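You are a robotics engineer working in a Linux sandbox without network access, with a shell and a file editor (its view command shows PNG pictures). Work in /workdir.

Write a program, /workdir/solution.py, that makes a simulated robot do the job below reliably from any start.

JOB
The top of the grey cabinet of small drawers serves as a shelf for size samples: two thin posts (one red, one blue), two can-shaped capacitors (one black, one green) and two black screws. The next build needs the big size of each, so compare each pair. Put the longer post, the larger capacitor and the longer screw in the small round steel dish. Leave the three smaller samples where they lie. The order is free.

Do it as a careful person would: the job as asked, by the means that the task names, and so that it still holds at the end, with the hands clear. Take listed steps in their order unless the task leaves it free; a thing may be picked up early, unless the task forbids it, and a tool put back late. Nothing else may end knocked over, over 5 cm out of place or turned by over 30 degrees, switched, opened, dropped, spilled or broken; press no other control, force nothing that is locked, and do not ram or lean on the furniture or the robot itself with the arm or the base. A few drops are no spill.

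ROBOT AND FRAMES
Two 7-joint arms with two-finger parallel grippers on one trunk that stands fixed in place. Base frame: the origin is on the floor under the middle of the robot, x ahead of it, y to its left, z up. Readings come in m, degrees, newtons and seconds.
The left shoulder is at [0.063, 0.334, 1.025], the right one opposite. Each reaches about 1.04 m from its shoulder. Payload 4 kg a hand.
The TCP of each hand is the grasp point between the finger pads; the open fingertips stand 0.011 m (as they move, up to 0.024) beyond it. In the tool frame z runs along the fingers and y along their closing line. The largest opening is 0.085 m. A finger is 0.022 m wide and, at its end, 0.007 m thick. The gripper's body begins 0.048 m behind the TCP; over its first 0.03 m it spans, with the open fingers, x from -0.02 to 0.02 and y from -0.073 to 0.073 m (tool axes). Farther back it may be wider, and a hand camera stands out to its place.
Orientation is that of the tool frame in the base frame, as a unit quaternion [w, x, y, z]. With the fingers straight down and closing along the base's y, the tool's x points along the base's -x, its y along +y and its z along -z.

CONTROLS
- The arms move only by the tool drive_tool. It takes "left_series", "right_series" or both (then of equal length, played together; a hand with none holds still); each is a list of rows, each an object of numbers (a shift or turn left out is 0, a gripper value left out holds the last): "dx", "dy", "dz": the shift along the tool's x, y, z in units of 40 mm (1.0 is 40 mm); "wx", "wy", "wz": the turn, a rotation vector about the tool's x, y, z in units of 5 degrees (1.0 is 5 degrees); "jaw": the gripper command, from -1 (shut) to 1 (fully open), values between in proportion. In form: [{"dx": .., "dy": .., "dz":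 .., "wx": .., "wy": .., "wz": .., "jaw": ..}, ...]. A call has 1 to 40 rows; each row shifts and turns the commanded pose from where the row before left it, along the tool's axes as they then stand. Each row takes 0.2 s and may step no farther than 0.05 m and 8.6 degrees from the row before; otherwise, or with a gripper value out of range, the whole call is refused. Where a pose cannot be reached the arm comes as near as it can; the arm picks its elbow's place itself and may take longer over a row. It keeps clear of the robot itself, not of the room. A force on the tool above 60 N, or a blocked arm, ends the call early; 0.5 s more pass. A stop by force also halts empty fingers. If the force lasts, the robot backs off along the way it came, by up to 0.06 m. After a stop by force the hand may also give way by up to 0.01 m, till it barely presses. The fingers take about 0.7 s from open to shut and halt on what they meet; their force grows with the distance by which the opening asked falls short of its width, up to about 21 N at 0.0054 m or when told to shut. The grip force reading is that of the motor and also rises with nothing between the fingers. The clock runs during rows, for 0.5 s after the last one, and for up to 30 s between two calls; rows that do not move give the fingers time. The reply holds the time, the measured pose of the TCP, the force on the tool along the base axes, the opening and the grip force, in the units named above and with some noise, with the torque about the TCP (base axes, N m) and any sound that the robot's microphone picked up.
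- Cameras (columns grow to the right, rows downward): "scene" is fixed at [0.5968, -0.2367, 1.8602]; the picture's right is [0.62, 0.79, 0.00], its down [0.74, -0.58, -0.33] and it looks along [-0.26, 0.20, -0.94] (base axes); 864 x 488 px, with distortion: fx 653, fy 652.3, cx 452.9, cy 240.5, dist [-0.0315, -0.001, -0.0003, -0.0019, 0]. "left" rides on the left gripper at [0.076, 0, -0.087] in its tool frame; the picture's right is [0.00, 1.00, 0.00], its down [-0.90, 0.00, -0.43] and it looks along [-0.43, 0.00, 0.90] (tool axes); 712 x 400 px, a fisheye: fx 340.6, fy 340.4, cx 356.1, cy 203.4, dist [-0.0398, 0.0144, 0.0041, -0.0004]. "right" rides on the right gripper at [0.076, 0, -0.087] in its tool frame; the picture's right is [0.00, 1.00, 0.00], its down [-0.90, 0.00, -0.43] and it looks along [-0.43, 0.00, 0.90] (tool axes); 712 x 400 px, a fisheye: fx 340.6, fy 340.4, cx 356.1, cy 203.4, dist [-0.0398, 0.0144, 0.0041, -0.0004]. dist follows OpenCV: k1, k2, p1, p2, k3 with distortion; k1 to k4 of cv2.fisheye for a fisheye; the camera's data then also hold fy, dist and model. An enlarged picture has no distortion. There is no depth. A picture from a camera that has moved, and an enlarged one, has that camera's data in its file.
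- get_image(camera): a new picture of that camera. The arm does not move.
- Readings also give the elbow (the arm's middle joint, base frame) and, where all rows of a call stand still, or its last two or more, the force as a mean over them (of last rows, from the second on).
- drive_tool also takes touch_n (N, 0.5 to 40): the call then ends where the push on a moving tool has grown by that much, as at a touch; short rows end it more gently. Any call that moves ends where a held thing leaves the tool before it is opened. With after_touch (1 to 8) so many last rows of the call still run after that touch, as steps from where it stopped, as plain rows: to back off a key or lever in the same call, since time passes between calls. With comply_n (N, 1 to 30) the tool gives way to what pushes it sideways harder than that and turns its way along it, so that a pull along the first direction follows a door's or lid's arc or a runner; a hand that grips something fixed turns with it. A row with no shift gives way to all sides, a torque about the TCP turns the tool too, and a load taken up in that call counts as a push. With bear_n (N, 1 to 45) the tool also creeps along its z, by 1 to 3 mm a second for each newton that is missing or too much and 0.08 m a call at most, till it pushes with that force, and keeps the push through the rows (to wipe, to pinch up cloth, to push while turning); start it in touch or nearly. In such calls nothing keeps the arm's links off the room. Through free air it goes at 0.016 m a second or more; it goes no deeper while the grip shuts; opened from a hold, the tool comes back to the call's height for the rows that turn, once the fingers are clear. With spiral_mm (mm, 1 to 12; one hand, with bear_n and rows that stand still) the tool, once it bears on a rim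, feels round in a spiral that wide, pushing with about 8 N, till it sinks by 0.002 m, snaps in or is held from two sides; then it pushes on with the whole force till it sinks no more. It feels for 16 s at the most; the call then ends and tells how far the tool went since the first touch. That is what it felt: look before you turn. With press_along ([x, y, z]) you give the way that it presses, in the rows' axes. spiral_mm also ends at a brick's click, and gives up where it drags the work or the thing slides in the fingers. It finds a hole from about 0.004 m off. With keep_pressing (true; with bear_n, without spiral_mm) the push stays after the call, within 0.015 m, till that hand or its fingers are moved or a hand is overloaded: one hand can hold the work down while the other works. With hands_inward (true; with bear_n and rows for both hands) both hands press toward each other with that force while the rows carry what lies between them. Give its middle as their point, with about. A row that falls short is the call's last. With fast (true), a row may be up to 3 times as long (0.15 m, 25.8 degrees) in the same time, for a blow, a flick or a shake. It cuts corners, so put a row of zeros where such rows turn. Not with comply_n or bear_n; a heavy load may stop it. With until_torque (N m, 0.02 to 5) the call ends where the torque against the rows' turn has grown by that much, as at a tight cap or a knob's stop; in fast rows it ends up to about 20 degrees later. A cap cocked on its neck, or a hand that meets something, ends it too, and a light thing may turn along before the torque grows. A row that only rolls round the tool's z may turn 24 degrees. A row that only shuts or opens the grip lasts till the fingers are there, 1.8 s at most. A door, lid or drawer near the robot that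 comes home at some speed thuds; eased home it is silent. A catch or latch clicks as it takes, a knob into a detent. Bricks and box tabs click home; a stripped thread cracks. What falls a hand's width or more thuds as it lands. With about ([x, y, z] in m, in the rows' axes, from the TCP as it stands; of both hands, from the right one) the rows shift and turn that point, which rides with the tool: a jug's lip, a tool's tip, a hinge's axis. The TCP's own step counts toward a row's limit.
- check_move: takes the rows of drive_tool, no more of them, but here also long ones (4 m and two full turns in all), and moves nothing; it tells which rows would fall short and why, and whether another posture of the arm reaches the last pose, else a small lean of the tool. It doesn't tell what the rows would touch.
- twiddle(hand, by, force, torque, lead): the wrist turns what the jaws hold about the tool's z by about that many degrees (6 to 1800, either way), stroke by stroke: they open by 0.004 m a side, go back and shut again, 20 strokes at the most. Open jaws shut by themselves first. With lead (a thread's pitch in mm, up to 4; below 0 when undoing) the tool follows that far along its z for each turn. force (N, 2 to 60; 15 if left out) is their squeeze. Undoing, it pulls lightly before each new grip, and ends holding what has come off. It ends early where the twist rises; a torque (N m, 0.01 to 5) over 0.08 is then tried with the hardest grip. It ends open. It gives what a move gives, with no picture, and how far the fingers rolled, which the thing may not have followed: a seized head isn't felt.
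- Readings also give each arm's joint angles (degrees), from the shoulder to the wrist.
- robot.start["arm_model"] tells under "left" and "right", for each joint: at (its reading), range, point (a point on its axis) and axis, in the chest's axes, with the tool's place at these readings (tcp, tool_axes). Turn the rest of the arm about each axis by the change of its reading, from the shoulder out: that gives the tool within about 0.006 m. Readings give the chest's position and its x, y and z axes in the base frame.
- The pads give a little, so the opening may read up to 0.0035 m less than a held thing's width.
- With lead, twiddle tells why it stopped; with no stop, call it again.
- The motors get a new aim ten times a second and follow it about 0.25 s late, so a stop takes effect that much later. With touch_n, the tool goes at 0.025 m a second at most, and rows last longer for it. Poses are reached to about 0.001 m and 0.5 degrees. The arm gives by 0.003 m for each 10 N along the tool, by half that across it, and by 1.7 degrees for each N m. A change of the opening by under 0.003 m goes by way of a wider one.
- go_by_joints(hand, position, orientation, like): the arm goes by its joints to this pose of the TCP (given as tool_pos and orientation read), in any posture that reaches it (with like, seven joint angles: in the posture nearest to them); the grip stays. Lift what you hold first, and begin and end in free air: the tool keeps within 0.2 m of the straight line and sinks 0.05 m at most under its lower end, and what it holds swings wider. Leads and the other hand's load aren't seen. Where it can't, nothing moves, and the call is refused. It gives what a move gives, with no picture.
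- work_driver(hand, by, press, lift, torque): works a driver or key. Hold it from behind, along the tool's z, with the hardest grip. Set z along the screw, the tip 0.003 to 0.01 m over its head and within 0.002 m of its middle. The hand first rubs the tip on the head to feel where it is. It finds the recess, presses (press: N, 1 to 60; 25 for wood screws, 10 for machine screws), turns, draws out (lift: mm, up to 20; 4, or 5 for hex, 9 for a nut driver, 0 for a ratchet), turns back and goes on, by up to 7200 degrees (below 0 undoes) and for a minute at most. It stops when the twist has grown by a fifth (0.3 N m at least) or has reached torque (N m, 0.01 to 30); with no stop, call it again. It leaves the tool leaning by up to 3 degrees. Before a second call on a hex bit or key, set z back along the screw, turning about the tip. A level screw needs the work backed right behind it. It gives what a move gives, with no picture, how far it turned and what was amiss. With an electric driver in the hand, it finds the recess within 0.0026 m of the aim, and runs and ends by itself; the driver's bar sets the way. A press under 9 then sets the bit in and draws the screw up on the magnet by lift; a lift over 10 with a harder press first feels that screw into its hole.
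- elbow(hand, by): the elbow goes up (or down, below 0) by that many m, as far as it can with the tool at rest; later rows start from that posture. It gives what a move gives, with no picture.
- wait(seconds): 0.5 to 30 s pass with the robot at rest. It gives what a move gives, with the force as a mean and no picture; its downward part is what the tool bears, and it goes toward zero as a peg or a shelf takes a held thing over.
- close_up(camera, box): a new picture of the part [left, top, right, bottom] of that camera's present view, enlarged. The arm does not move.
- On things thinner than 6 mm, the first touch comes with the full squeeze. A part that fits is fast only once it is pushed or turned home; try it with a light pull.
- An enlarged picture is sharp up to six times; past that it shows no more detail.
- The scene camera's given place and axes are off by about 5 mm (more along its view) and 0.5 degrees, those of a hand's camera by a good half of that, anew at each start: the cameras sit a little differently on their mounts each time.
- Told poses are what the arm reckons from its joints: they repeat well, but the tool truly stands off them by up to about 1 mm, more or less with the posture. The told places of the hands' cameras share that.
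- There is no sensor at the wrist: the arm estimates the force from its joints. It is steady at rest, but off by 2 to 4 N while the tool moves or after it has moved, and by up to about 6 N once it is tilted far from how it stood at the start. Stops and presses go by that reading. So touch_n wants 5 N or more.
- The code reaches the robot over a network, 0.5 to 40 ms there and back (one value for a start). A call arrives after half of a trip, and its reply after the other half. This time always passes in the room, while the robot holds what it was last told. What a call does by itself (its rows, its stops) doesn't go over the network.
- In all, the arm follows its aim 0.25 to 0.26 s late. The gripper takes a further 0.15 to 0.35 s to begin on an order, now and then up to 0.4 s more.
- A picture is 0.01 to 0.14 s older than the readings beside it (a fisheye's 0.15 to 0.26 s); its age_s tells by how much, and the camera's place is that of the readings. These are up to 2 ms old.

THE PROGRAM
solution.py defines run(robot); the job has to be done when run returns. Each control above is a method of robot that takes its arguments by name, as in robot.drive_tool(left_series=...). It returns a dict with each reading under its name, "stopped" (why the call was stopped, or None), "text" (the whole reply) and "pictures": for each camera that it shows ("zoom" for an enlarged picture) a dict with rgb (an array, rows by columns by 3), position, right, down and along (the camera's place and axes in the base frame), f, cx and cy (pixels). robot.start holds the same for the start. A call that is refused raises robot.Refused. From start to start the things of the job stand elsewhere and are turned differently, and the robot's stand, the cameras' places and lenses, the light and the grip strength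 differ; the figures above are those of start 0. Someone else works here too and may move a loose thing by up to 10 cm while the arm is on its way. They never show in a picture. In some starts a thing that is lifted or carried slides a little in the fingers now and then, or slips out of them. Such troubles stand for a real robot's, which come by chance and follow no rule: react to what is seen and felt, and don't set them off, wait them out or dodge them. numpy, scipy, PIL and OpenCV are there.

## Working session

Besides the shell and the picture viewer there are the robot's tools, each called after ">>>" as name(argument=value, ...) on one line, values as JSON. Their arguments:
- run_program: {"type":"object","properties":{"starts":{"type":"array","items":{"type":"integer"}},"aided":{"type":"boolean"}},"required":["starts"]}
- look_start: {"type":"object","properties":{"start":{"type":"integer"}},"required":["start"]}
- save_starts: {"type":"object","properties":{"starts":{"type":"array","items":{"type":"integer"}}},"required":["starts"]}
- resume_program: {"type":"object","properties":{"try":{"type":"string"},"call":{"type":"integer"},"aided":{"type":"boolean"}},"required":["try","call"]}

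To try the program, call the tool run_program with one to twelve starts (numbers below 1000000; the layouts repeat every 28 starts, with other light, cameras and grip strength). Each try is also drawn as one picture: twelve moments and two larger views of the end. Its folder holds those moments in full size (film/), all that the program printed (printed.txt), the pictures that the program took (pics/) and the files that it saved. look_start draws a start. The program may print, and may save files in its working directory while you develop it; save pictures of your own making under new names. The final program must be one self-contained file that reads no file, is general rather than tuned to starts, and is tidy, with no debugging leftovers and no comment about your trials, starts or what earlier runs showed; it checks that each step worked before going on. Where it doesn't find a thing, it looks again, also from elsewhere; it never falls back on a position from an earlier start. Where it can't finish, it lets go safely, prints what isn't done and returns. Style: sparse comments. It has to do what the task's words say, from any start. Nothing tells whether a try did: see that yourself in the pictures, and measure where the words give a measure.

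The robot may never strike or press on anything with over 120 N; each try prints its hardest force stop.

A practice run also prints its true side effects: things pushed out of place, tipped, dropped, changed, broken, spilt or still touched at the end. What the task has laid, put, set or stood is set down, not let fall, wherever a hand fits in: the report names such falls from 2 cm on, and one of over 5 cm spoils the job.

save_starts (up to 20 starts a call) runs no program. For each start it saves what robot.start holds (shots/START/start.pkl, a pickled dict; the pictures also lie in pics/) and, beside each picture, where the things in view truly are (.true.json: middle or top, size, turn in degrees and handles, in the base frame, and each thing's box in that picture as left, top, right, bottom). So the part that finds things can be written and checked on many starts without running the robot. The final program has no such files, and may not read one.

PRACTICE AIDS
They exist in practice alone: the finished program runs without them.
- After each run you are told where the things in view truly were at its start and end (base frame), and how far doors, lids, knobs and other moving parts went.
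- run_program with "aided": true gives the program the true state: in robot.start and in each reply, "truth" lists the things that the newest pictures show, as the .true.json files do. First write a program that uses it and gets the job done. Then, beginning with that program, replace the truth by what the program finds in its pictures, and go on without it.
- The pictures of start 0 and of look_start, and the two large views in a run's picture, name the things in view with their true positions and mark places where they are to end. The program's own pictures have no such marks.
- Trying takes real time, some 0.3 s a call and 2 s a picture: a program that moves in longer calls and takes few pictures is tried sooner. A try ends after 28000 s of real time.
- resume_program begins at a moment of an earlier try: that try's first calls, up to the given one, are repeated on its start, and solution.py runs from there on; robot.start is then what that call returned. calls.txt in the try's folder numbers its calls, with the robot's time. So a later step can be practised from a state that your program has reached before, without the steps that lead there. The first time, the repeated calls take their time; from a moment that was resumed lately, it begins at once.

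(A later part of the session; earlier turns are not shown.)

```bash
cd /workdir && cat p3_arm.py p4_job.py dev_tail.py
```

```text
# ---------------------------------------------------------------- arms

class Arm:
    def __init__(self, robot, side):
        self.robot, self.side = robot, side
        start = robot.start
        model = start['arm_model'][side]
        joints = np.array(model['point'])
        self.shoulder = np.array(start['chest position']) + joints[1] @ np.array(start['chest axes'])
        self.upper = np.linalg.norm(joints[3] - joints[1])
        self.fore = np.linalg.norm(joints[5] - joints[3])
        self.hand = np.linalg.norm(model['tcp'] - joints[5]) + TIP
        self.read(start)
        self.home = self.at
        self.lens = start['pictures'][side]
        self.mount = {k: self.axes.T @ self.lens[k] for k in ('right', 'down', 'along')}
        self.eye = self.axes.T @ (self.lens['position'] - self.at[:3])
        self.offset = None

    def read(self, reply):
        w, x, y, z = reply[self.side + '_orientation']
        self.axes = Rotation.from_quat([x, y, z, w]).as_matrix()
        back = -self.axes[:, 2]
        lean = unit(heading(back)) * np.degrees(np.arccos(np.clip(back[2], -1, 1)))
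        tip = reply[self.side + '_tool_pos'] - TIP * back
        self.at = self.unwound(np.array([*tip, heading(tilt(lean).T @ self.axes[:, 0]), *lean]))
        self.gap = reply[self.side + '_grip_width']

    @property
    def holding(self):
        return self.gap > 0.0012

    def twist(self, pose):
        return wrap(pose[3] - heading(pose[:2] - self.shoulder[:2]))

    def unwound(self, pose):
        return np.array([*pose[:3], heading(pose[:2] - self.shoulder[:2]) + self.twist(pose), *pose[4:]])

    def stance(self, xy, z, yaw, lean):
        """The pose with the lowest edge of the pads at (xy, z); with a positive lean the camera is on top."""
        pose = np.array([xy[0], xy[1], z, yaw, *(-unit(yaw) * lean)])
        pose[:3] += np.sign(lean) * PAD * axes(pose)[:, 0]
        return self.unwound(pose)

    def reaches(self, pose):
        """Whether the pose lies within the joints' ranges with the elbow up."""
        z = axes(pose)[:, 2]
        span = pose[:3] - self.hand * z - self.shoulder
        d = np.linalg.norm(span)
        if not 0.3 < d < self.upper + self.fore - 0.012 or abs(self.twist(pose)) > 140:
            return False
        along = (self.upper**2 - self.fore**2 + d * d) / (2 * d)
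        side = UP - span * span[2] / d**2
        elbow = span / d * along + side / np.linalg.norm(side) * np.sqrt(self.upper**2 - along**2)
        return (span - elbow) @ z / self.fore > np.cos(np.radians(112))

    def move(self, *way, step=0.035, gap=None, **options):
        """Go through the poses in straight lines; returns why it was stopped, if it was."""
        rows, here = [], self.at
        for goal in way:
            n = int(max(np.linalg.norm(goal[:3] - here[:3]) / step, np.linalg.norm(goal[3:] - here[3:]) / 7)) + 1
            line = np.linspace(here, goal, n + 1)
            for a, b in zip(line, line[1:]):
                old, new = axes(a), axes(b)
                shift = old.T @ (b[:3] - a[:3] - TIP * (new[:, 2] - old[:, 2])) / 0.04
                turn = Rotation.from_matrix(old.T @ new).as_rotvec(degrees=True) / 5
                rows.append(dict(zip(('dx', 'dy', 'dz', 'wx', 'wy', 'wz'), map(float, (*shift, *turn)))))
            here = goal
        if gap is not None:
            rows = rows or [{}]
            rows[0]['jaw'] = float(np.clip(2 * gap / STROKE - 1, -1, 1))
        if way:
            rows += [{}, {}]
        for k in range(0, len(rows), 40):
            reply = self.robot.drive_tool(**{self.side + '_series': rows[k:k + 40]}, **options)
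            self.read(reply)
            if reply['stopped']:
                return reply['stopped']
        return None

    def rise(self, dz):
        return self.move(raised(self.at, dz), step=0.01)

    def feel(self, pose):
        """Creep toward the pose; whether something was touched on the way."""
        return bool(self.move(pose, step=0.002, touch_n=5))

    def look(self, points):
        """An enlarged picture of the points, with the hand's own outline marked."""
        camera = dict(self.lens, position=self.at[:3] + self.axes @ self.eye,
                      **{k: self.axes @ v for k, v in self.mount.items()})
        pixels, size = project(camera, points), np.array(self.lens['rgb'].shape[1::-1])
        low = np.clip(pixels.min(0), 0, size - 60)
        box = [int(v) for v in (*low, *np.clip(pixels.max(0), low + 60, size))]
        pic = dict(self.robot.close_up(camera=self.side, box=box)['pictures']['zoom'])
        if self.offset is not None:
            pic['position'] = pic['position'] - self.axes @ self.offset
        pic['free'] = free_of_hand(pic, self.at[:3], self.axes, self.gap)
        return pic

    def view(self, xy, z, half):
        return TopView(self.look(square(xy, z, half)), xy, z, half, 0.0003 if half < 0.08 else 0.0004)

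    def calibrate(self):
        """Correct the hand camera's place by the shut fingertips."""
        if self.offset is None and not self.holding:
            pic = self.look(self.at[:3] + vertices(np.array([[0.0, -0.022, -0.025], [PAD, 0.022, 0.025]])) @ self.axes.T)
            self.offset = fingertip_offset(pic, self.at[:3], self.axes)


# ---------------------------------------------------------------- the job

class Job:
    def __init__(self, robot):
        self.robot = robot
        self.left, self.right = Arm(robot, 'left'), Arm(robot, 'right')
        self.samples, self.wanted, self.felt = [], [], {}
        self.shelf = self.dish = self.load = None

    def level(self, place):
        """The height of a surface: as felt, else as seen."""
        floor = self.felt.get('dish', self.dish.rim - 0.35 * self.dish.radius)
        return self.felt.get(place, {'shelf': self.shelf.z, 'dish': floor, 'bench': floor - 0.004}[place])

    @property
    def out(self):
        """The way along the shelf toward the dish."""
        return self.side * unit(self.shelf.angle + 90)

    @property
    def across(self):
        return unit(self.shelf.angle)

    @property
    def yaw(self):
        return heading(-self.out)

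    def beyond(self, across, distance):
        """A place past the shelf's end on the side of the dish."""
        return self.shelf.world(across, self.side * (self.shelf.half[1] + distance))

    def others(self, sample):
        return [s for s in self.samples if s is not sample and s.place == sample.place]

    # ---- getting about

    def clearance(self, pose, gap):
        points, radii = hand_balls(pose, gap)
        return np.min(self.shelf.distance(points) - radii)

    def travel(self, arm, goal, gap=None, height=0.09):
        """Up, over and down, at least that high above the bench, and over the cabinet if it is in the way."""
        z = max(arm.at[2], goal[2], self.level('bench') + height)
        room = [self.clearance(p, max(arm.gap, gap or 0)) for p in np.linspace(at_height(arm.at, z), at_height(goal, z), 25)]
        if min(room) < max(0.002, min(room[0], room[-1], 0.018) - 0.002):
            z = max(z, self.shelf.z + 0.06)
        self.drive(arm, at_height(arm.at, z), at_height(goal, z), goal, gap=gap)

    def drive(self, arm, *way, **options):
        stopped = arm.move(*way, **options)
        if stopped and arm.holding:
            raise Trouble(f'the {arm.side} arm was {stopped}')

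    def park(self, arm):
        aside = 0.15 * np.sign(arm.shoulder[1])
        pose = arm.stance(arm.shoulder[:2] + [0.28, aside], self.shelf.z + 0.1, self.yaw if arm is self.main else 0, 0)
        if np.linalg.norm(pose[:3] - arm.at[:3]) > 0.02:
            self.travel(arm, pose, gap=0)

    def watch(self, arm, xy, z, half, height, aside=0.0):
        """Take the hand to where the square shows ahead of the fingers."""
        for back, inward, lean in product((0.015, 0.04, 0.08, 0.13, 0.2), (0, 0.05, 0.1), (25, 35, 45, 10)):
            spot = xy + (half + back) * self.out + (aside - inward) * self.across
            pose = arm.stance(spot, z + height, self.yaw, lean)
            if arm.reaches(pose) and self.clearance(pose, 0) > 0.012:
                self.travel(arm, pose, gap=None if self.load else 0)
                arm.calibrate()
                return True
        return False

    # ---- finding the shelf, the samples and the dish

    def get_bearings(self):
        pics = list(self.robot.start['pictures'].values())
        for ahead, aside in ((0.08, 0.06), (-0.03, 0.14), (0.14, 0.0), (0.0, 0.0)):
            self.dish = locate_dish([TopView(pic, (0.55, 0.0), 0.75, 0.6, 0.002) for pic in pics])
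            seed = locate_samples(pics, self.dish.rim) if self.dish else None
            if seed is not None:
                self.side = 1 if self.dish.xy[1] > seed[1] else -1
                self.main, self.helper = (self.left, self.right)[::self.side]
                self.shelf = Shelf(seed[:2], np.array([0.15, 0.3]), 0.0, seed[2])
                if self.survey_shelf(seed) and self.survey_dish():
                    return
            for arm in (self.left, self.right):
                goal = shifted(arm.home, (ahead, aside * np.sign(arm.shoulder[1])))
                arm.move(at_height(arm.at, goal[2]), goal, gap=0)
            pics = [self.robot.get_image(camera=c)['pictures'][c] for c in ('scene', 'left', 'right')]
        raise Trouble('the six samples and the dish could not be made out')

    def overview(self, xy, points):
        pose = self.helper.stance(xy - 0.06 * self.across, self.shelf.z + 0.145, self.shelf.angle, 12)
        self.travel(self.helper, pose, gap=0)
        self.helper.calibrate()
        return self.helper.look(points)

    def survey_shelf(self, seed):
        """Outline the shelf, measure the samples from two places and pick the bigger of each pair."""
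        self.park(self.main)
        wide = self.overview(seed[:2], square(seed, seed[2], 0.3))
        shelf = outline(wide, seed, seed[2])
        if not shelf:
            return False
        self.shelf, sightings = shelf, []
        corners = [[*shelf.world(*c), shelf.z] for c in vertices(np.array([-shelf.half - 0.01, shelf.half + 0.01]))]
        for across, along in ((0, 0.05), (0, -0.05), (0.04, 0), (-0.04, 0.1), (-0.04, -0.1)):
            pic = self.overview(shelf.world(across, self.side * along), corners)
            view = TopView(pic, shelf.xy, shelf.z + 0.003, shelf.half[1], 0.0004)
            pairs = measure_pairs(view, shelf)
            if pairs:
                sightings.append([(s, view.ray(s.xy)) for pair in pairs.values() for s in pair])
            if len(sightings) == 2:
                break
        else:
            return False
        z = np.median([meet(a, b)[0][2] - s.width / 2 for (s, a), (_, b) in zip(*sightings)])
        self.shelf = outline(wide, seed, z) or Shelf(shelf.xy, shelf.half, shelf.angle, z)
        for s, (eye, way) in sightings[1]:
            scale = (eye[2] - z - s.width / 2) / (eye[2] - view.z)
            s.xy, s.length, s.width = eye[:2] + scale * (s.xy - eye[:2]), scale * s.length, scale * s.width
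        self.samples = [s for s, _ in sightings[1]]
        self.wanted = [pairs[name][1] for name in LANES]
        for name, (small, big) in pairs.items():
            big.name = name
            print(f'{name}: {big.colour} {1000 * big.length:.0f} mm against {small.colour} {1000 * small.length:.0f} mm')
        self.park(self.helper)
        return True

    def survey_dish(self):
        views = []
        for aside in (0.06, -0.06, 0.0, -0.12):
            if self.watch(self.main, self.dish.xy, self.dish.rim, 0.07, 0.14, aside):
                pic = self.main.look(square(self.dish.xy, self.dish.rim, 0.14))
                views.append(TopView(pic, self.dish.xy, self.dish.rim, 0.16, 0.0007))
            dish = locate_dish(views)
            if dish:
                self.dish = dish
                return True
        return False

    def see_dish(self, half=0.07):
        """Bring the dish's place up to date from where the hand is."""
        dish = self.dish
        view = TopView(self.main.look(square(dish.xy, dish.rim, half)), dish.xy, dish.rim, half, 0.0006)
        found = [xy for xy, radius, _ in find_circles(view, [dish.radius]) if abs(radius - dish.radius) < 0.004]
        if found:
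            for s in self.samples:
                if s.place == 'dish':
                    s.xy = s.xy + found[0] - dish.xy
            dish.xy = found[0]
        return bool(found)

    def find_dish(self):
        for half, height, aside in ((0.06, 0.08, 0), (0.15, 0.16, 0), (0.15, 0.2, -0.08), (0.2, 0.28, 0.06)):
            if self.watch(self.main, self.dish.xy, self.dish.rim, half, height, aside) and self.see_dish(half + 0.04):
                return
        raise Trouble('the dish is not to be seen')

    # ---- finding a sample again

    def allowed(self, view, sample, place):
        """Where in the view the sample may be taken to lie."""
        from_dish = apart(view.grid, self.dish.xy) - self.dish.radius
        if place == 'dish':
            return from_dish < -0.003
        if place == 'bench':
            on_wood = cv2.dilate(cv2.blur(view.wood(), view.square(0.01).shape), view.square(0.024)) > 0.7
            return on_wood & (from_dish > 0) & (self.shelf.inset(view.grid) < 0.002)
        alike = [s for s in self.samples if s is not sample and s.colour == sample.colour and s.place == place]
        return np.all([self.shelf.inset(view.grid) > 0] + [s.distance(view.grid) > 0.002 for s in alike], 0)

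    def sight(self, arm, sample, place, xy, half):
        """Look for the sample from where the hand is; the view if it is there."""
        view = arm.view(xy, self.level(place) + sample.width / 2, half)
        found = find_sample(view, sample, self.allowed(view, sample, place))
        if found:
            sample.xy, sample.angle, sample.place = *found, place
        return view if found else None

    def inspect(self, arm, sample, aside=0.0):
        """A close look at the sample's last known place; the view if it is there."""
        place = sample.place
        xy = self.dish.xy if place == 'dish' else sample.xy
        if not self.watch(arm, xy, self.level(place), 0.04, 0.045 if place == 'shelf' else 0.09, aside):
            return None
        if place != 'shelf' and apart(xy, self.dish.xy) < 0.1 and not self.see_dish() and place == 'dish':
            self.find_dish()
        return self.sight(arm, sample, place, self.dish.xy if place == 'dish' else xy, 0.045 if place == 'dish' else 0.07)

    def search(self, sample):
        """Go over the shelf, the dish and the bench, the likeliest places first."""
        shelf, last, level = self.shelf, sample.xy, self.level(sample.place)
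        spots = [('shelf', shelf.world(0, v)) for v in np.linspace(-1, 1, 3) * (shelf.half[1] - 0.08)]
        spots += [('bench', self.beyond(u, d)) for u in (-0.09, 0.07, 0.2) for d in (0.08, 0.24, 0.4)]
        spots += [('bench', shelf.world(-shelf.half[0] - 0.06, self.side * v)) for v in (0.14, -0.02)]
< truncated lines 307-329 >
...iew, s, s.distance(view.grid) < 0.006)
                if found and apart(found[0], s.xy) < 0.006:
                    s.xy, s.angle = found
            rows.append(np.column_stack([s.spine(), np.tile([z + s.width / 2, s.width / 2 + 0.0005], (13, 1))]))
        if sample.place == 'bench':
            rim = self.dish.xy + self.dish.radius * unit(np.arange(0, 360, 4)).T
            rows.append(np.column_stack([rim, np.tile([self.dish.rim, 0.001], (len(rim), 1))]))
            clutter = cv2.morphologyEx(((view.wood() < 0.3) & view.seen).astype(np.uint8), cv2.MORPH_OPEN, view.square(0.003))
            points = view.grid[::12, ::12][clutter[::12, ::12] > 0]
            points = points[(sample.distance(points) > 0.005) & (self.shelf.inset(points) < -0.006)
                            & (apart(points, self.dish.xy) > self.dish.radius + 0.008)]
            rows += [np.column_stack([points, np.tile([z + h, 0.002], (len(points), 1))]) for h in (0.003, 0.015, 0.03)]
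        return np.concatenate(rows)

    def grips(self, arm, sample):
        """Ways to take the sample, across it or by its ends, with how awkward each is."""
        z, reach = self.level(sample.place), sample.length / 2 - 0.004
        kinds = [(0, sample.width, margin, along, 4 * (0.02 - margin) / 0.02 + 2 * abs(along) / reach)
                 for margin in (0.02, 0.011, 0.006) for along in np.linspace(-reach, reach, 5)]
        kinds += [(skew, sample.width, 0.02, 0, 4) for skew in (-20, 20)]
        kinds += [(90, sample.length, margin, 0, 7 - 200 * margin) for margin in (0.016, 0.008)]
        for (turn, width, margin, along, cost), flip, lean in product(kinds, (0, 180), (25, 35, 45, 10, -10, -25, -35)):
            yaw = sample.angle + turn + flip
            heel = min(0.006, 0.001 / np.tan(np.radians(abs(lean)))) * np.sign(lean)
            pose = arm.stance(sample.xy + along * unit(sample.angle) - heel * unit(yaw), z, yaw, lean)
            cost += abs(lean - (10 if turn == 90 else 26)) / 16 + abs(wrap(yaw - self.yaw)) / 60
            yield cost, Grip(pose, lean, width, width + margin)

    def plan(self, arm, sample, obstacles):
        """The plainest grip that leaves room round the fingers, else the one with the most; None if out of reach."""
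        best, least = None, np.inf
        for cost, grip in sorted(self.grips(arm, sample), key=lambda g: g[0]):
            if cost >= least:
                break
            if not (arm.reaches(grip.pose) and arm.reaches(raised(grip.pose, 0.03))):
                continue
            if sample.place == 'bench' and self.clearance(grip.pose, grip.gap) < 0.003:
                continue
            points = (obstacles[:, :3] - grip.pose[:3]) @ axes(grip.pose)
            room = [box_distance(points, *box) for box in hand_boxes(grip.gap, grip.width)]
            room += [np.linalg.norm(points - ball[:3], axis=1) - ball[3] for ball in BALLS]
            grip.room = np.min(room - obstacles[:, 3], initial=0.004)
            cost += 1000 * (0.004 - grip.room) + 3000 * max(0, 0.0015 - grip.room)
            if cost < least:
                best, least = grip, cost
        return best

    def drift(self, arm, sample, grip):
        """How far the sample now lies from where it was, along the closing line; None if it has been moved."""
        xy, angle = sample.xy, sample.angle
        if not self.sight(arm, sample, sample.place, xy, 0.04):
            return None
        along, drift = basis(grip.pose[3]) @ (sample.xy - xy)
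        stayed = abs(along) < 0.007 and abs(drift) < 0.005 and abs(wrap(sample.angle - angle, 180)) < 12
        return drift * unit(grip.pose[3] + 90) if stayed else None

    def pick(self, arm, sample, grip, checked):
        """Feel down round the sample, shut and lift; whether it is held."""
        pose, lift = grip.pose, 0.025 if sample.place == 'shelf' else 0.045
        self.travel(arm, raised(pose, 0.025 if sample.place == 'shelf' else 0.09), gap=grip.gap)
        if sample.place == 'bench' and arm.move(raised(pose, 0.03), step=0.005, touch_n=10):
            arm.rise(0.04)
            return False
        drift = self.drift(arm, sample, grip) if checked else np.zeros(2)
        if drift is None or np.linalg.norm(arm.at[:2] - pose[:2]) > 0.008:
            return False
        pose = shifted(pose, drift)
        arm.move(raised(pose, 0.008 if sample.place in self.felt else 0.016), step=0.008)
        if not arm.feel(raised(pose, -0.022)) or (checked and self.drift(arm, sample, grip) is None):
            arm.rise(lift)
            return False
        surface = lowest(arm.at)[2] + shortfall(grip.gap) + 0.0007
        arm.move(raised(arm.at, 0.0007 + shortfall(grip.gap) - shortfall(grip.width)))
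        arm.move(gap=0)
        self.load = Load(arm, arm.at, unit(arm.at[3]) @ (sample.xy - lowest(arm.at)[:2]))
        if arm.gap > grip.width + 0.005:
            self.let_go(arm, grip.gap)
            return False
        arm.rise(lift)
        if arm.holding:
            self.felt[sample.place] = min(surface, self.felt.get(sample.place, np.inf))
        return arm.holding

    # ---- carrying and setting down

    def let_go(self, arm, gap=None):
        arm.move(gap=gap or arm.gap + 0.005)
        self.load = None
        arm.rise(0.035)

    def set_down(self, arm, pose):
        self.travel(arm, raised(pose, 0.025), height=0.04)
        arm.feel(raised(pose, -0.015))
        arm.rise(0.001)
        self.let_go(arm)

    def bring_nearer(self, sample):
        """Lay what the helper holds on a free spot of the shelf that the main arm reaches."""
        arm, shelf = self.helper, self.shelf
        spots = [shelf.world(u, self.side * v) for v in (0.0, 0.04, -0.04, 0.08, -0.08) for u in (-0.035, 0.0, 0.035)]
        for xy in spots:
            pose = shifted(self.load.pose, xy - sample.xy)
            if arm.reaches(raised(pose, 0.03)) and all(s.distance(xy) > 0.04 for s in self.others(sample)):
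                break
        else:
            raise Trouble(f'no free spot on the shelf for the {sample.name}')
        self.set_down(arm, pose)
        sample.xy = xy

    def leave_shelf(self, sample, lean):
        """Carry low along a free lane, then down to the bench clear of the cabinet and of the dish."""
        arm, shelf = self.main, self.shelf
        start = lowest(arm.at)[:2]
        u, v = shelf.local(start)

        def lane(across):
            return [start, shelf.world(across, v + 0.03 * self.side), self.beyond(across, 0.04)]

        def cost(across):
            points = np.concatenate([np.linspace(a, b, 30) for a, b in zip(lane(across), lane(across)[1:])])
            return 0.1 * abs(across - u) - min([0.02] + [s.distance(points).min() for s in self.others(sample)])

        _, entry, end = lane(min(np.linspace(-1, 1, 9) * (shelf.half[0] - 0.035), key=cost))
        spots = sorted((self.beyond(a, d) for a in (-0.02, -0.06, 0.03) for d in (0.13, 0.17, 0.21, 0.26)),
                       key=lambda xy: apart(xy, self.beyond(-0.02, 0.17)))
        spot = next((xy for xy in spots if apart(xy, self.dish.xy) > 0.09), spots[0])
        end, middle, low = (arm.stance(xy, z, self.yaw, lean) for xy, z in (
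            (end, shelf.z + 0.025), (0.3 * end + 0.7 * spot, shelf.z), (spot, self.dish.rim + 0.03)))
        lift = 0.025 if np.abs(end[3:] - arm.at[3:]).max() > 45 else 0
        self.drive(arm, raised(shifted(arm.at, entry - start), lift), raised(end, lift), middle, low, step=0.04)

    def put_in_dish(self, sample, grip):
        arm, dish = self.main, self.dish
        lean = np.clip(abs(grip.lean), 25, 45)
        if sample.place == 'shelf':
            self.leave_shelf(sample, lean)
        aim = -0.7 * self.load.ahead * unit(self.yaw) + (grip.width < sample.length) * LANES[sample.name] * self.across
        for _ in range(6):
            if arm.holding:
                self.travel(arm, arm.stance(dish.xy + aim, dish.rim + 0.025, self.yaw, lean), height=0.04)
            if not arm.holding:
                return
            before = dish.xy
            if not self.see_dish():
                self.find_dish()
            if apart(before, dish.xy) > 0.01 or lowest(arm.at)[2] > dish.rim + 0.035:
                continue
            pose = arm.stance(dish.xy + aim, self.level('dish'), self.yaw, lean)
            crowded = 'dish' in self.felt and not LANES[sample.name]
            self.drive(arm, at_height(pose, arm.at[2]), raised(pose, 0.018), step=0.012)
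            touched = arm.feel(raised(pose, 0.005 if crowded else -0.022))
            if not arm.holding:
                return
            before = dish.xy
            if (touched or crowded) and self.see_dish() and apart(before, dish.xy) < 0.012:
                if touched:
                    self.felt['dish'] = min(lowest(arm.at)[2] + 0.0007, self.felt.get('dish', np.inf))
                    arm.rise(0.001)
                self.let_go(arm)
                sample.place, sample.xy = 'dish', dish.xy + aim
                return
            arm.rise(0.04)
        raise Trouble(f'the {sample.name} could not be set down in the dish')

    def note_slip(self, arm, sample):
        """Take the sample to lie under the hand, unless that is still near where it was picked up."""
        print(f'the {sample.name} left the fingers')
        self.load, tip = None, lowest(arm.at)
        if tip[2] < self.shelf.z - 0.02:
            sample.place, sample.xy = 'dish' if apart(tip, self.dish.xy) < self.dish.radius else 'bench', tip[:2]
        if tip[2] < self.level(sample.place) + 0.02:
            arm.rise(0.03)

    def fetch(self, sample):
        """Work on the sample until it is seen in the dish."""
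        misses = 0
        for _ in range(14):
            before = sample.xy
            view = self.inspect(self.main, sample) or self.search(sample)
            if sample.place == 'dish':
                return
            misses = 0 if apart(before, sample.xy) > 0.005 else misses
            obstacles = self.obstacles(sample, view)
            arm, grip = self.main, self.plan(self.main, sample, obstacles)
            if sample.place == 'shelf' and (not grip or grip.room < 0):
                other = self.plan(self.helper, sample, obstacles)
                if other and (not grip or other.room > grip.room + 0.002):
                    arm, grip = self.helper, other
                    self.park(self.main)
            if not grip:
                raise Trouble(f'no hand gets at the {sample.name}')
            if not self.pick(arm, sample, grip, checked=misses < 2):
                misses += 1
            elif arm is self.main:
                self.put_in_dish(sample, grip)
            else:
                self.bring_nearer(sample)
            if self.load:
                self.note_slip(arm, sample)
            self.park(self.helper)
        raise Trouble(f'the {sample.name} could not be brought to the dish')

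    def withdraw(self):
        """Put back what a hand still holds, and park both."""
        if self.load and self.load.arm.holding:
            self.set_down(self.load.arm, self.load.pose)
        self.load = None
        if self.shelf:
            self.park(self.helper)
            self.park(self.main)

    def missing(self):
        """The wanted samples that do not show in the dish."""
        self.find_dish()
        left = [s for s in self.wanted if not self.sight(self.main, s, 'dish', self.dish.xy, 0.045)]
        return [s for s in left if s.place != 'dish' or not self.inspect(self.main, s, -0.03)]


def run(robot):
    job, undone = Job(robot), list(LANES)

    def attempt(step, *arguments):
        try:
            return step(*arguments)
        except (Trouble, robot.Refused) as trouble:
            print(trouble)
            if step != job.withdraw:
                attempt(job.withdraw)

    attempt(job.get_bearings)
    todo = job.wanted
    for _ in range(2):
        for sample in todo:
            attempt(job.fetch, sample)
        if todo:
            left = attempt(job.missing)
            todo = todo if left is None else left
            undone = [s.name for s in todo]
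    attempt(job.withdraw)
    print('not done: no bigger ' + ', '.join(undone) + ' seen in the dish' if undone else 'all three are in the dish')


import pickle as _pk, time as _tm, traceback as _tb
_LOG, _DATA, _T = [], [], {}
def _f(x):
    if isinstance(x, np.ndarray): return str(np.round(x, 4).tolist()) if x.size < 8 else 'arr'
    if isinstance(x, (float, np.floating)): return '%.4f' % x
    if isinstance(x, Sample): return f'<{x.name} {x.place} {_f(x.xy)} {wrap(x.angle, 180):.0f}>'
    if isinstance(x, Arm): return x.side
    if isinstance(x, Grip): return f'<grip {_f(x.pose)} w{x.width:.4f} gap{x.gap:.4f} room{x.room:.4f}>'
    if isinstance(x, TopView): return 'view'
    if isinstance(x, (list, tuple)): return '[' + ' '.join(map(_f, x)) + ']'
    return str(x)[:150]
def _wrap(cls, name, after=None):
    f = getattr(cls, name)
    def g(self, *a, **k):
        try:
            r = f(self, *a, **k)
        except Exception as e:
            _LOG.append(f'{name} {_f(a)} RAISED {e!r}'); raise
        _LOG.append(after(self, a, k, r) if after else f'{name} {_f(a)} -> {_f(r)}')
        return r
    setattr(cls, name, g)
_read = Arm.read
def _rd(self, reply):
    self.reply = reply; _read(self, reply)
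Arm.read = _rd
def _mv(s, a, k, r):
    e = np.round((s.at - a[-1]) * [1e3, 1e3, 1e3, 1, 1, 1], 1).tolist() if a else ''
    R = s.reply; snd = [l for l in R['text'].split('\n') if 'sound' in l or 'heard' in l]
    return f"  {s.side[0]} t{R['time_s']} at {np.round(s.at, 3).tolist()} err {e} gap {s.gap} F {R[s.side + '_force']} {(r or '')[:90]} {snd or ''}"
_wrap(Arm, 'move', _mv)
def _lk(s, a, k, r):
    _DATA.append(dict(pic={q: v for q, v in r.items() if q not in ('rgb', 'free')}, at=s.at, axes=s.axes, gap=s.gap, side=s.side,
                      png=cv2.imencode('.png', r['rgb'])[1]))
    return f'  look #{len(_DATA) - 1}'
_wrap(Arm, 'look', _lk)
_wrap(Job, 'survey_shelf', lambda s, a, k, r: f'survey_shelf {_f(a)} {r} {s.shelf} ' + ' '.join(f'{x.colour}{_f(x.xy)}{x.length:.4f}x{x.width:.4f}' for x in s.samples))
_wrap(Job, 'survey_dish', lambda s, a, k, r: f'survey_dish {r} {s.dish} offsets {s.main.offset} {s.helper.offset}')
_wrap(Job, 'see_dish', lambda s, a, k, r: f'see_dish {r} {_f(s.dish.xy)}')
_wrap(Job, 'pick', lambda s, a, k, r: f'pick {_f(a[1])} -> {r} felt ' + str({q: round(float(v), 4) for q, v in s.felt.items()}))
for _n in ('sight', 'search', 'plan', 'put_in_dish', 'bring_nearer', 'note_slip', 'fetch', 'missing', 'find_dish'):
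    _wrap(Job, _n)
_run = run
def run(robot):
    t = _tm.process_time()
    try:
        _run(robot)
    except Exception:
        print(_tb.format_exc()[-600:])
    finally:
        _LOG.append('cpu %.0f' % (_tm.process_time() - t))
        open('log.txt', 'w').write('\n'.join(_LOG) + '\n')
        _pk.dump(_DATA, open('looks.pkl', 'wb'))
```

```bash
cd /workdir && grep -n "def search" -A 36 p4_job.py; ls runs
```

```text
191:    def search(self, sample):
192-        """Go over the shelf, the dish and the bench, the likeliest places first."""
193-        shelf, last, level = self.shelf, sample.xy, self.level(sample.place)
194-        spots = [('shelf', shelf.world(0, v)) for v in np.linspace(-1, 1, 3) * (shelf.half[1] - 0.08)]
195-        spots += [('bench', self.beyond(u, d)) for u in (-0.09, 0.07, 0.2) for d in (0.08, 0.24, 0.4)]
196-        spots += [('bench', shelf.world(-shelf.half[0] - 0.06, self.side * v)) for v in (0.14, -0.02)]
197-        spots += [('dish', self.dish.xy)]
198-        spots.sort(key=lambda spot: apart(spot[1], last) + 0.5 * abs(self.level(spot[0]) - level))
199-        for aside, (place, xy) in product((0.0, -0.07), spots):
200-            height = 0.1 if place == 'shelf' else 0.28
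201-            if place == 'dish':
202-                sample.place = place
203-            elif not (self.watch(self.main, xy, self.level(place), 0.1, height, aside)
204-                      and self.sight(self.main, sample, place, xy, 0.115)):
205-                continue
206-            view = self.inspect(self.main, sample, aside / 2) or self.inspect(self.main, sample, 0.03)
207-            if view:
208-                return view
209-        sample.place = 'unknown'
210-        raise Trouble(f'the {sample.name} is not to be seen')
211-
212-    # ---- picking up
213-
214-    def obstacles(self, sample, view):
215-        """What lies round the sample, as rows of x, y, z, radius."""
216-        z, rows = self.level(sample.place), [np.zeros((0, 4))]
217-        for s in self.others(sample):
218-            if apart(s.xy, sample.xy) < 0.06 and s.place == 'shelf':
219-                found = find_sample(view, s, s.distance(view.grid) < 0.006)
220-                if found and apart(found[0], s.xy) < 0.006:
221-                    s.xy, s.angle = found
222-            rows.append(np.column_stack([s.spine(), np.tile([z + s.width / 2, s.width / 2 + 0.0005], (13, 1))]))
223-        if sample.place == 'bench':
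224-            rim = self.dish.xy + self.dish.radius * unit(np.arange(0, 360, 4)).T
225-            rows.append(np.column_stack([rim, np.tile([self.dish.rim, 0.001], (len(rim), 1))]))
226-            clutter = cv2.morphologyEx(((view.wood() < 0.3) & view.seen).astype(np.uint8), cv2.MORPH_OPEN, view.square(0.003))
227-            points = view.grid[::12, ::12][clutter[::12, ::12] > 0]
003_start0
004_start0
004_start12
005_start1
005_start12
005_start2
005_start23
005_start3
005_start9
006_start0
006_start1
```

```bash
cd /workdir && cat runs/006_start0/log.txt | cut -c1-190; cat runs/006_start0/printed.txt; ls runs/006_start0
```

```text
  l t8.7 at [0.344, 0.484, 1.143, -90.0, 0.081, 0.243] err [0.3, -0.1, 0.0, 0.0, 0.1, 0.2] gap 0.0 F [0.2, 1.8, 0.9]  
  r t16.7 at [0.476, -0.157, 1.191, -0.115, -12.174, 0.012] err [0.3, -0.1, 0.1, -0.1, -0.2, 0.0] gap 0.0 F [2.5, 0.0, 0.2]  
  look #0
  look #1
  r t18.6 at [0.473, -0.151, 1.191, -0.115, -12.174, 0.012] err [-0.1, 0.5, 0.2, -0.1, -0.2, 0.0] gap 0.0 F [1.4, 0.8, 0.3]  
  look #2
  r t21.6 at [0.473, -0.251, 1.191, -0.0, -11.706, -0.115] err [0.1, -0.1, -0.1, 0.0, 0.3, -0.1] gap 0.0 F [1.1, 0.4, -0.4]  
  look #3
  r t26.0 at [0.344, -0.485, 1.152, 0.458, -0.115, -0.0] err [1.9, -0.3, 0.6, 0.5, -0.1, -0.0] gap 0.0 F [1.2, 2.1, -0.6]  
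survey_shelf [[0.5254, -0.1569, 1.0433]] True Shelf(xy=array([ 0.52193059, -0.19989972]), half=array([0.08  , 0.1995]), angle=np.float64(0.0), z=np.float64(1.0516357151269493)) red[0.5527, -
  l t30.7 at [0.603, 0.274, 0.885, -90.166, -0.046, 24.574] err [0.7, 1.2, -1.2, -0.2, -0.0, -0.4] gap 0.0 F [0.7, -0.2, 2.0]  
  look #4
  look #5
  l t33.1 at [0.481, 0.272, 0.887, -90.083, 0.018, 25.145] err [-0.9, -0.8, 0.4, -0.1, 0.0, 0.1] gap 0.0 F [-1.3, -0.8, 1.7]  
  look #6
survey_dish True Dish(xy=array([0.5318627 , 0.19727459]), radius=np.float64(0.03996170491949652), rim=np.float64(0.7605996761158047)) offsets [-0.00158848  0.00020249 -0.00095369] [ 0.001044
  l t37.8 at [0.494, -0.032, 1.103, -89.917, 0.063, 25.26] err [1.3, 0.8, 1.2, 0.1, 0.1, 0.3] gap 0.0 F [1.0, -0.4, 0.2]  
  look #7
sight [left <post shelf [0.4904, -0.0786] 90> shelf [0.493, -0.0782] 0.0700] -> view
plan [left <post shelf [0.4904, -0.0786] 90> arr] -> <grip [0.4904, -0.0864, 1.0563, -90.1107, 0.0483, 25.0] w0.0064 gap0.0264 room0.0040>
  l t40.5 at [0.491, -0.086, 1.081, -90.0, -0.082, 24.733] err [0.3, 0.1, -0.2, 0.1, -0.1, -0.3] gap 0.0267 F [-0.1, -0.9, 0.0]  
  look #8
sight [left <post shelf [0.4906, -0.0802] 90> shelf [0.4904, -0.0786] 0.0400] -> view
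  l t42.1 at [0.49, -0.087, 1.072, -89.917, -0.018, 24.829] err [-0.4, -0.4, -0.4, 0.2, -0.1, -0.2] gap 0.0267 F [1.2, -0.7, 0.8]  
  l t45.0 at [0.49, -0.086, 1.054, -90.332, 0.4, 25.162] err [-0.9, -0.0, 19.2, -0.2, 0.4, 0.2] gap 0.0267 F [1.9, -1.0, 3.4] stopped in row 12 (left hand): the force on the tool changed by 
  look #9
sight [left <post shelf [0.4903, -0.0804] 90> shelf [0.4906, -0.0802] 0.0400] -> view
  l t46.3 at [0.49, -0.087, 1.054, -90.332, 0.4, 25.32] err [0.4, -0.3, -0.3, 0.0, 0.0, 0.2] gap 0.0267 F [1.8, -0.6, 2.0]  
  l t47.5 at [0.49, -0.087, 1.055, -90.332, 0.4, 25.32] err  gap 0.0051 F [2.0, -0.5, 2.0]  
  l t49.0 at [0.49, -0.087, 1.079, -90.332, 0.4, 25.32] err [-0.3, 0.2, -0.3, 0.0, 0.0, 0.0] gap 0.0051 F [1.4, -0.2, 1.5]  
pick <post shelf [0.4903, -0.0804] 90> -> True felt {'shelf': 1.0501}
  l t52.5 at [0.463, 0.12, 0.796, -89.917, -0.263, 24.908] err [0.9, 0.8, 0.3, 0.1, -0.3, -0.1] gap 0.0051 F [-0.6, -1.4, 2.1]  
  l t54.5 at [0.52, 0.19, 0.79, -89.917, -0.263, 24.908] err [0.5, -0.0, -0.3, 0.1, -0.3, -0.1] gap 0.0051 F [1.6, 1.0, 0.2]  
  look #10
see_dish True [0.532, 0.1974]
  l t56.1 at [0.52, 0.19, 0.77, -90.0, 0.082, 25.084] err [-0.1, 0.3, 0.3, 0.0, 0.1, 0.1] gap 0.0051 F [1.5, -0.8, 1.1]  
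  l t58.2 at [0.52, 0.19, 0.759, -90.0, 0.082, 25.084] err [-0.0, 0.5, 29.8, 0.0, 0.1, 0.1] gap 0.0051 F [-0.2, 0.8, 2.7] stopped in row 8 (left hand): the force on the tool changed by as mu
  look #11
see_dish True [0.5322, 0.1979]
  l t59.4 at [0.52, 0.19, 0.76, -90.0, 0.082, 25.084] err [0.2, -0.3, 0.2, 0.0, 0.0, 0.0] gap 0.0051 F [0.1, 0.7, 1.7]  
  l t60.9 at [0.52, 0.19, 0.76, -90.0, 0.082, 25.084] err  gap 0.01 F [0.1, 0.4, 1.4]  
  l t62.7 at [0.521, 0.19, 0.795, -90.0, 0.082, 25.084] err [0.5, -0.2, -0.7, 0.0, 0.0, 0.0] gap 0.01 F [-1.0, 0.0, 0.8]  
put_in_dish [<post dish [0.5202, 0.2005] 90> <grip [0.4904, -0.0864, 1.0563, -90.1107, 0.0483, 25.0] w0.0064 gap0.0264 room0.0040>] -> None
  l t64.6 at [0.531, 0.243, 0.85, -90.0, 0.082, 25.084] err [-0.7, 0.3, 0.5, 0.0, 0.1, 0.1] gap 0.0 F [0.0, 0.6, 1.3]  
  look #12
see_dish True [0.5317, 0.1976]
  look #13
sight [left <post dish [0.5202, 0.1962] 88> dish [0.5317, 0.1976] 0.0450] -> view
fetch [<post dish [0.5202, 0.1962] 88>] -> None
  l t70.5 at [0.492, -0.23, 1.098, -90.083, 0.181, 24.987] err [-0.8, -1.4, -2.2, -0.1, 0.2, -0.0] gap 0.0 F [1.4, 0.6, 1.0]  
  look #14
sight [left <screw shelf [0.4904, -0.275] 89> shelf [0.4928, -0.2741] 0.0700] -> view
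plan [left <screw shelf [0.4904, -0.275] 89> arr] -> <grip [0.4903, -0.2826, 1.0564, -90.8012, 0.4894, 34.9966] w0.0030 gap0.0230 room0.0040>
  l t73.1 at [0.491, -0.282, 1.082, -90.595, 0.264, 34.973] err [0.7, 0.4, 0.4, 0.2, -0.2, -0.0] gap 0.0227 F [0.6, -0.1, 1.0]  
  look #15
sight [left <screw shelf [0.4908, -0.2761] 88> shelf [0.4904, -0.275] 0.0400] -> view
  l t74.8 at [0.491, -0.283, 1.065, -91.104, 0.502, 35.046] err [-0.1, -0.4, 0.6, -0.3, 0.0, 0.0] gap 0.0227 F [0.5, 0.4, 2.8]  
  l t77.3 at [0.491, -0.283, 1.055, -91.19, 0.449, 35.303] err [0.1, -0.3, 20.8, -0.4, -0.0, 0.3] gap 0.0227 F [1.4, 0.0, 2.3] stopped in row 9 (left hand): the force on the tool changed by 
  look #16
sight [left <screw shelf [0.4904, -0.276] 89> shelf [0.4908, -0.2761] 0.0400] -> view
  l t78.6 at [0.491, -0.282, 1.056, -90.595, 0.51, 34.894] err [0.4, 0.6, -0.4, 0.6, 0.1, -0.4] gap 0.0227 F [2.3, -0.3, 1.4]  
  l t80.0 at [0.491, -0.282, 1.056, -90.595, 0.593, 34.971] err  gap 0.0027 F [2.3, -0.3, 1.3]  
  l t81.5 at [0.491, -0.282, 1.081, -90.595, 0.51, 34.894] err [-0.1, -0.2, -0.2, 0.0, -0.1, -0.1] gap 0.0027 F [2.3, -0.3, 0.6]  
pick <screw shelf [0.4904, -0.276] 89> -> True felt {'shelf': 1.05, 'dish': 0.7551}
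  l t86.2 at [0.463, 0.12, 0.798, -90.255, -0.004, 35.128] err [0.7, -0.1, 0.8, -0.3, -0.0, 0.1] gap 0.0027 F [1.2, 0.0, 1.2]  
  l t88.4 at [0.543, 0.19, 0.792, -90.255, -0.004, 35.128] err [-0.4, -0.2, -0.2, -0.3, -0.0, 0.1] gap 0.0027 F [0.5, -1.2, 1.4]  
  look #17
see_dish True [0.5328, 0.1977]
  l t90.0 at [0.545, 0.191, 0.779, -89.575, -0.047, 34.819] err [0.4, 0.8, -0.1, 0.4, -0.0, -0.2] gap 0.0027 F [2.0, -0.7, 2.0]  
  l t92.9 at [0.545, 0.191, 0.761, -89.575, -0.047, 34.819] err [0.3, -0.1, 21.2, 0.4, -0.0, -0.2] gap 0.0027 F [0.0, -0.1, 2.5] stopped in row 12 (left hand): the force on the tool changed 
  look #18
see_dish True [0.5321, 0.1977]
  l t94.1 at [0.545, 0.191, 0.762, -89.575, -0.047, 34.819] err [0.2, 0.2, 0.1, -0.0, 0.0, 0.0] gap 0.0027 F [0.9, -1.1, 1.2]  
  l t95.3 at [0.545, 0.191, 0.762, -89.83, 0.031, 34.795] err  gap 0.0081 F [0.6, -1.3, 0.3]  
  l t97.1 at [0.545, 0.191, 0.796, -90.0, 0.082, 34.795] err [-0.4, -0.1, -0.7, -0.2, 0.1, -0.0] gap 0.0081 F [0.5, 0.9, 2.4]  
put_in_dish [<screw dish [0.5441, 0.1996] 89> <grip [0.4903, -0.2826, 1.0564, -90.8012, 0.4894, 34.9966] w0.0030 gap0.0230 room0.0040>] -> None
  l t99.0 at [0.532, 0.243, 0.85, -89.751, -0.136, 24.908] err [0.1, 0.3, 0.5, 0.2, -0.1, -0.1] gap 0.0 F [-0.1, -0.3, -0.6]  
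  look #19
see_dish True [0.5319, 0.1975]
  look #20
sight [left <screw dish [0.5453, 0.1977] 90> dish [0.5319, 0.1975] 0.0450] -> view
fetch [<screw dish [0.5453, 0.1977] 90>] -> None
  l t104.3 at [0.493, -0.124, 1.1, -90.332, 0.155, 25.4] err [-0.7, 0.7, 0.3, -0.3, 0.2, 0.4] gap 0.0 F [0.8, -0.6, 0.1]  
  look #21
sight [left <capacitor shelf [0.491, -0.1725] -90> shelf [0.4936, -0.1698] 0.0700] -> view
plan [left <capacitor shelf [0.491, -0.1725] -90> arr] -> <grip [0.491, -0.1804, 1.0547, -89.8693, -0.057, 24.9999] w0.0106 gap0.0306 room0.0040>
  l t107.0 at [0.491, -0.181, 1.079, -89.668, -0.153, 24.732] err [0.2, -0.2, -0.7, 0.2, -0.1, -0.3] gap 0.0308 F [-0.1, -0.7, 0.0]  
  look #22
sight [left <capacitor shelf [0.4914, -0.1727] -90> shelf [0.491, -0.1725] 0.0400] -> view
  l t108.8 at [0.491, -0.18, 1.063, -89.668, -0.153, 24.732] err [-0.1, 0.2, 0.4, 0.2, -0.1, -0.3] gap 0.0308 F [-0.7, 0.9, 0.9]  
  l t111.2 at [0.491, -0.181, 1.053, -90.166, 0.2, 25.321] err [-0.5, -0.3, 20.2, -0.3, 0.3, 0.3] gap 0.0308 F [-0.4, 0.6, 1.3] stopped in row 9 (left hand): the force on the tool changed by
  look #23
sight [left <capacitor shelf [0.4917, -0.1725] -85> shelf [0.4914, -0.1727] 0.0400] -> view
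  l t112.5 at [0.491, -0.18, 1.054, -90.166, 0.037, 25.321] err [0.4, 0.8, -0.2, 0.0, -0.2, 0.0] gap 0.0308 F [0.1, -0.6, 1.1]  
  l t113.6 at [0.491, -0.18, 1.054, -90.166, 0.037, 25.321] err  gap 0.0119 F [-0.1, -0.5, 1.1]  
  l t115.2 at [0.491, -0.18, 1.079, -90.166, 0.037, 25.321] err [-0.3, 0.0, -0.3, -0.0, 0.0, 0.0] gap 0.0119 F [-0.6, 0.0, 2.8]  
pick <capacitor shelf [0.4917, -0.1725] -85> -> True felt {'shelf': 1.0498, 'dish': 0.7551}
  l t119.1 at [0.462, 0.12, 0.796, -89.751, -0.054, 24.829] err [-0.4, 0.5, 0.8, 0.2, -0.1, -0.2] gap 0.0119 F [0.5, 0.2, 0.4]  
  l t121.0 at [0.532, 0.19, 0.79, -90.249, 0.054, 24.987] err [-0.1, 0.3, 0.2, -0.2, 0.1, -0.0] gap 0.0119 F [-0.1, 0.9, 0.9]  
  look #24
see_dish True [0.532, 0.1977]
  l t122.6 at [0.532, 0.189, 0.778, -89.751, -0.054, 24.987] err [-0.3, -0.6, 0.0, 0.2, -0.1, -0.0] gap 0.0119 F [0.0, -0.4, 0.1]  
  l t125.0 at [0.533, 0.19, 0.764, -90.249, 0.054, 24.987] err [0.8, 0.3, -0.7, -0.2, 0.1, -0.0] gap 0.0119 F [0.4, -1.3, 0.6]  
  look #25
see_dish True [0.5318, 0.1981]
  l t126.2 at [0.533, 0.19, 0.764, -90.249, 0.054, 24.987] err  gap 0.0173 F [0.3, -1.7, 1.0]  
  l t127.9 at [0.533, 0.189, 0.799, -90.249, 0.054, 24.987] err [-0.2, -0.9, -0.1, 0.0, 0.0, 0.0] gap 0.0173 F [1.5, 0.6, 1.7]  
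put_in_dish [<capacitor dish [0.5318, 0.1999] -85> <grip [0.491, -0.1804, 1.0547, -89.8693, -0.057, 24.9999] w0.0106 gap0.0306 room0.0040>] -> None
  l t129.8 at [0.532, 0.244, 0.85, -89.668, -0.155, 25.242] err [0.3, 0.6, -0.2, 0.3, -0.2, 0.2] gap 0.0 F [1.0, -0.1, 1.6]  
  look #26
see_dish True [0.5317, 0.1974]
  look #27
sight [left <capacitor dish [0.5324, 0.1965] 88> dish [0.5317, 0.1974] 0.0450] -> view
fetch [<capacitor dish [0.5324, 0.1965] 88>] -> None
  l t131.6 at [0.531, 0.263, 0.845, -89.917, 0.309, 24.829] err [-0.4, 0.5, -0.3, 0.1, 0.3, -0.2] gap 0.0 F [0.7, -0.9, 2.0]  
  look #28
see_dish True [0.5317, 0.1978]
find_dish [] -> None
  look #29
sight [left <post dish [0.521, 0.197] 88> dish [0.5317, 0.1978] 0.0450] -> view
  look #30
sight [left <screw dish [0.5452, 0.1983] 90> dish [0.5317, 0.1978] 0.0450] -> view
  look #31
sight [left <capacitor dish [0.5318, 0.1972] 84> dish [0.5317, 0.1978] 0.0450] -> view
missing [] -> []
  l t137.1 at [0.342, 0.485, 1.151, -90.162, -0.081, 0.081] err [-1.7, 0.2, -0.6, -0.2, -0.1, 0.1] gap 0.0 F [0.7, 0.2, 0.0]  
cpu 11
post: blue 37 mm against red 21 mm
screw: black 32 mm against black 11 mm
capacitor: green 22 mm against black 14 mm
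all three are in the dish
calls.txt
film
film.png
log.txt
looks.pkl
pics
printed.txt
solution.py
```

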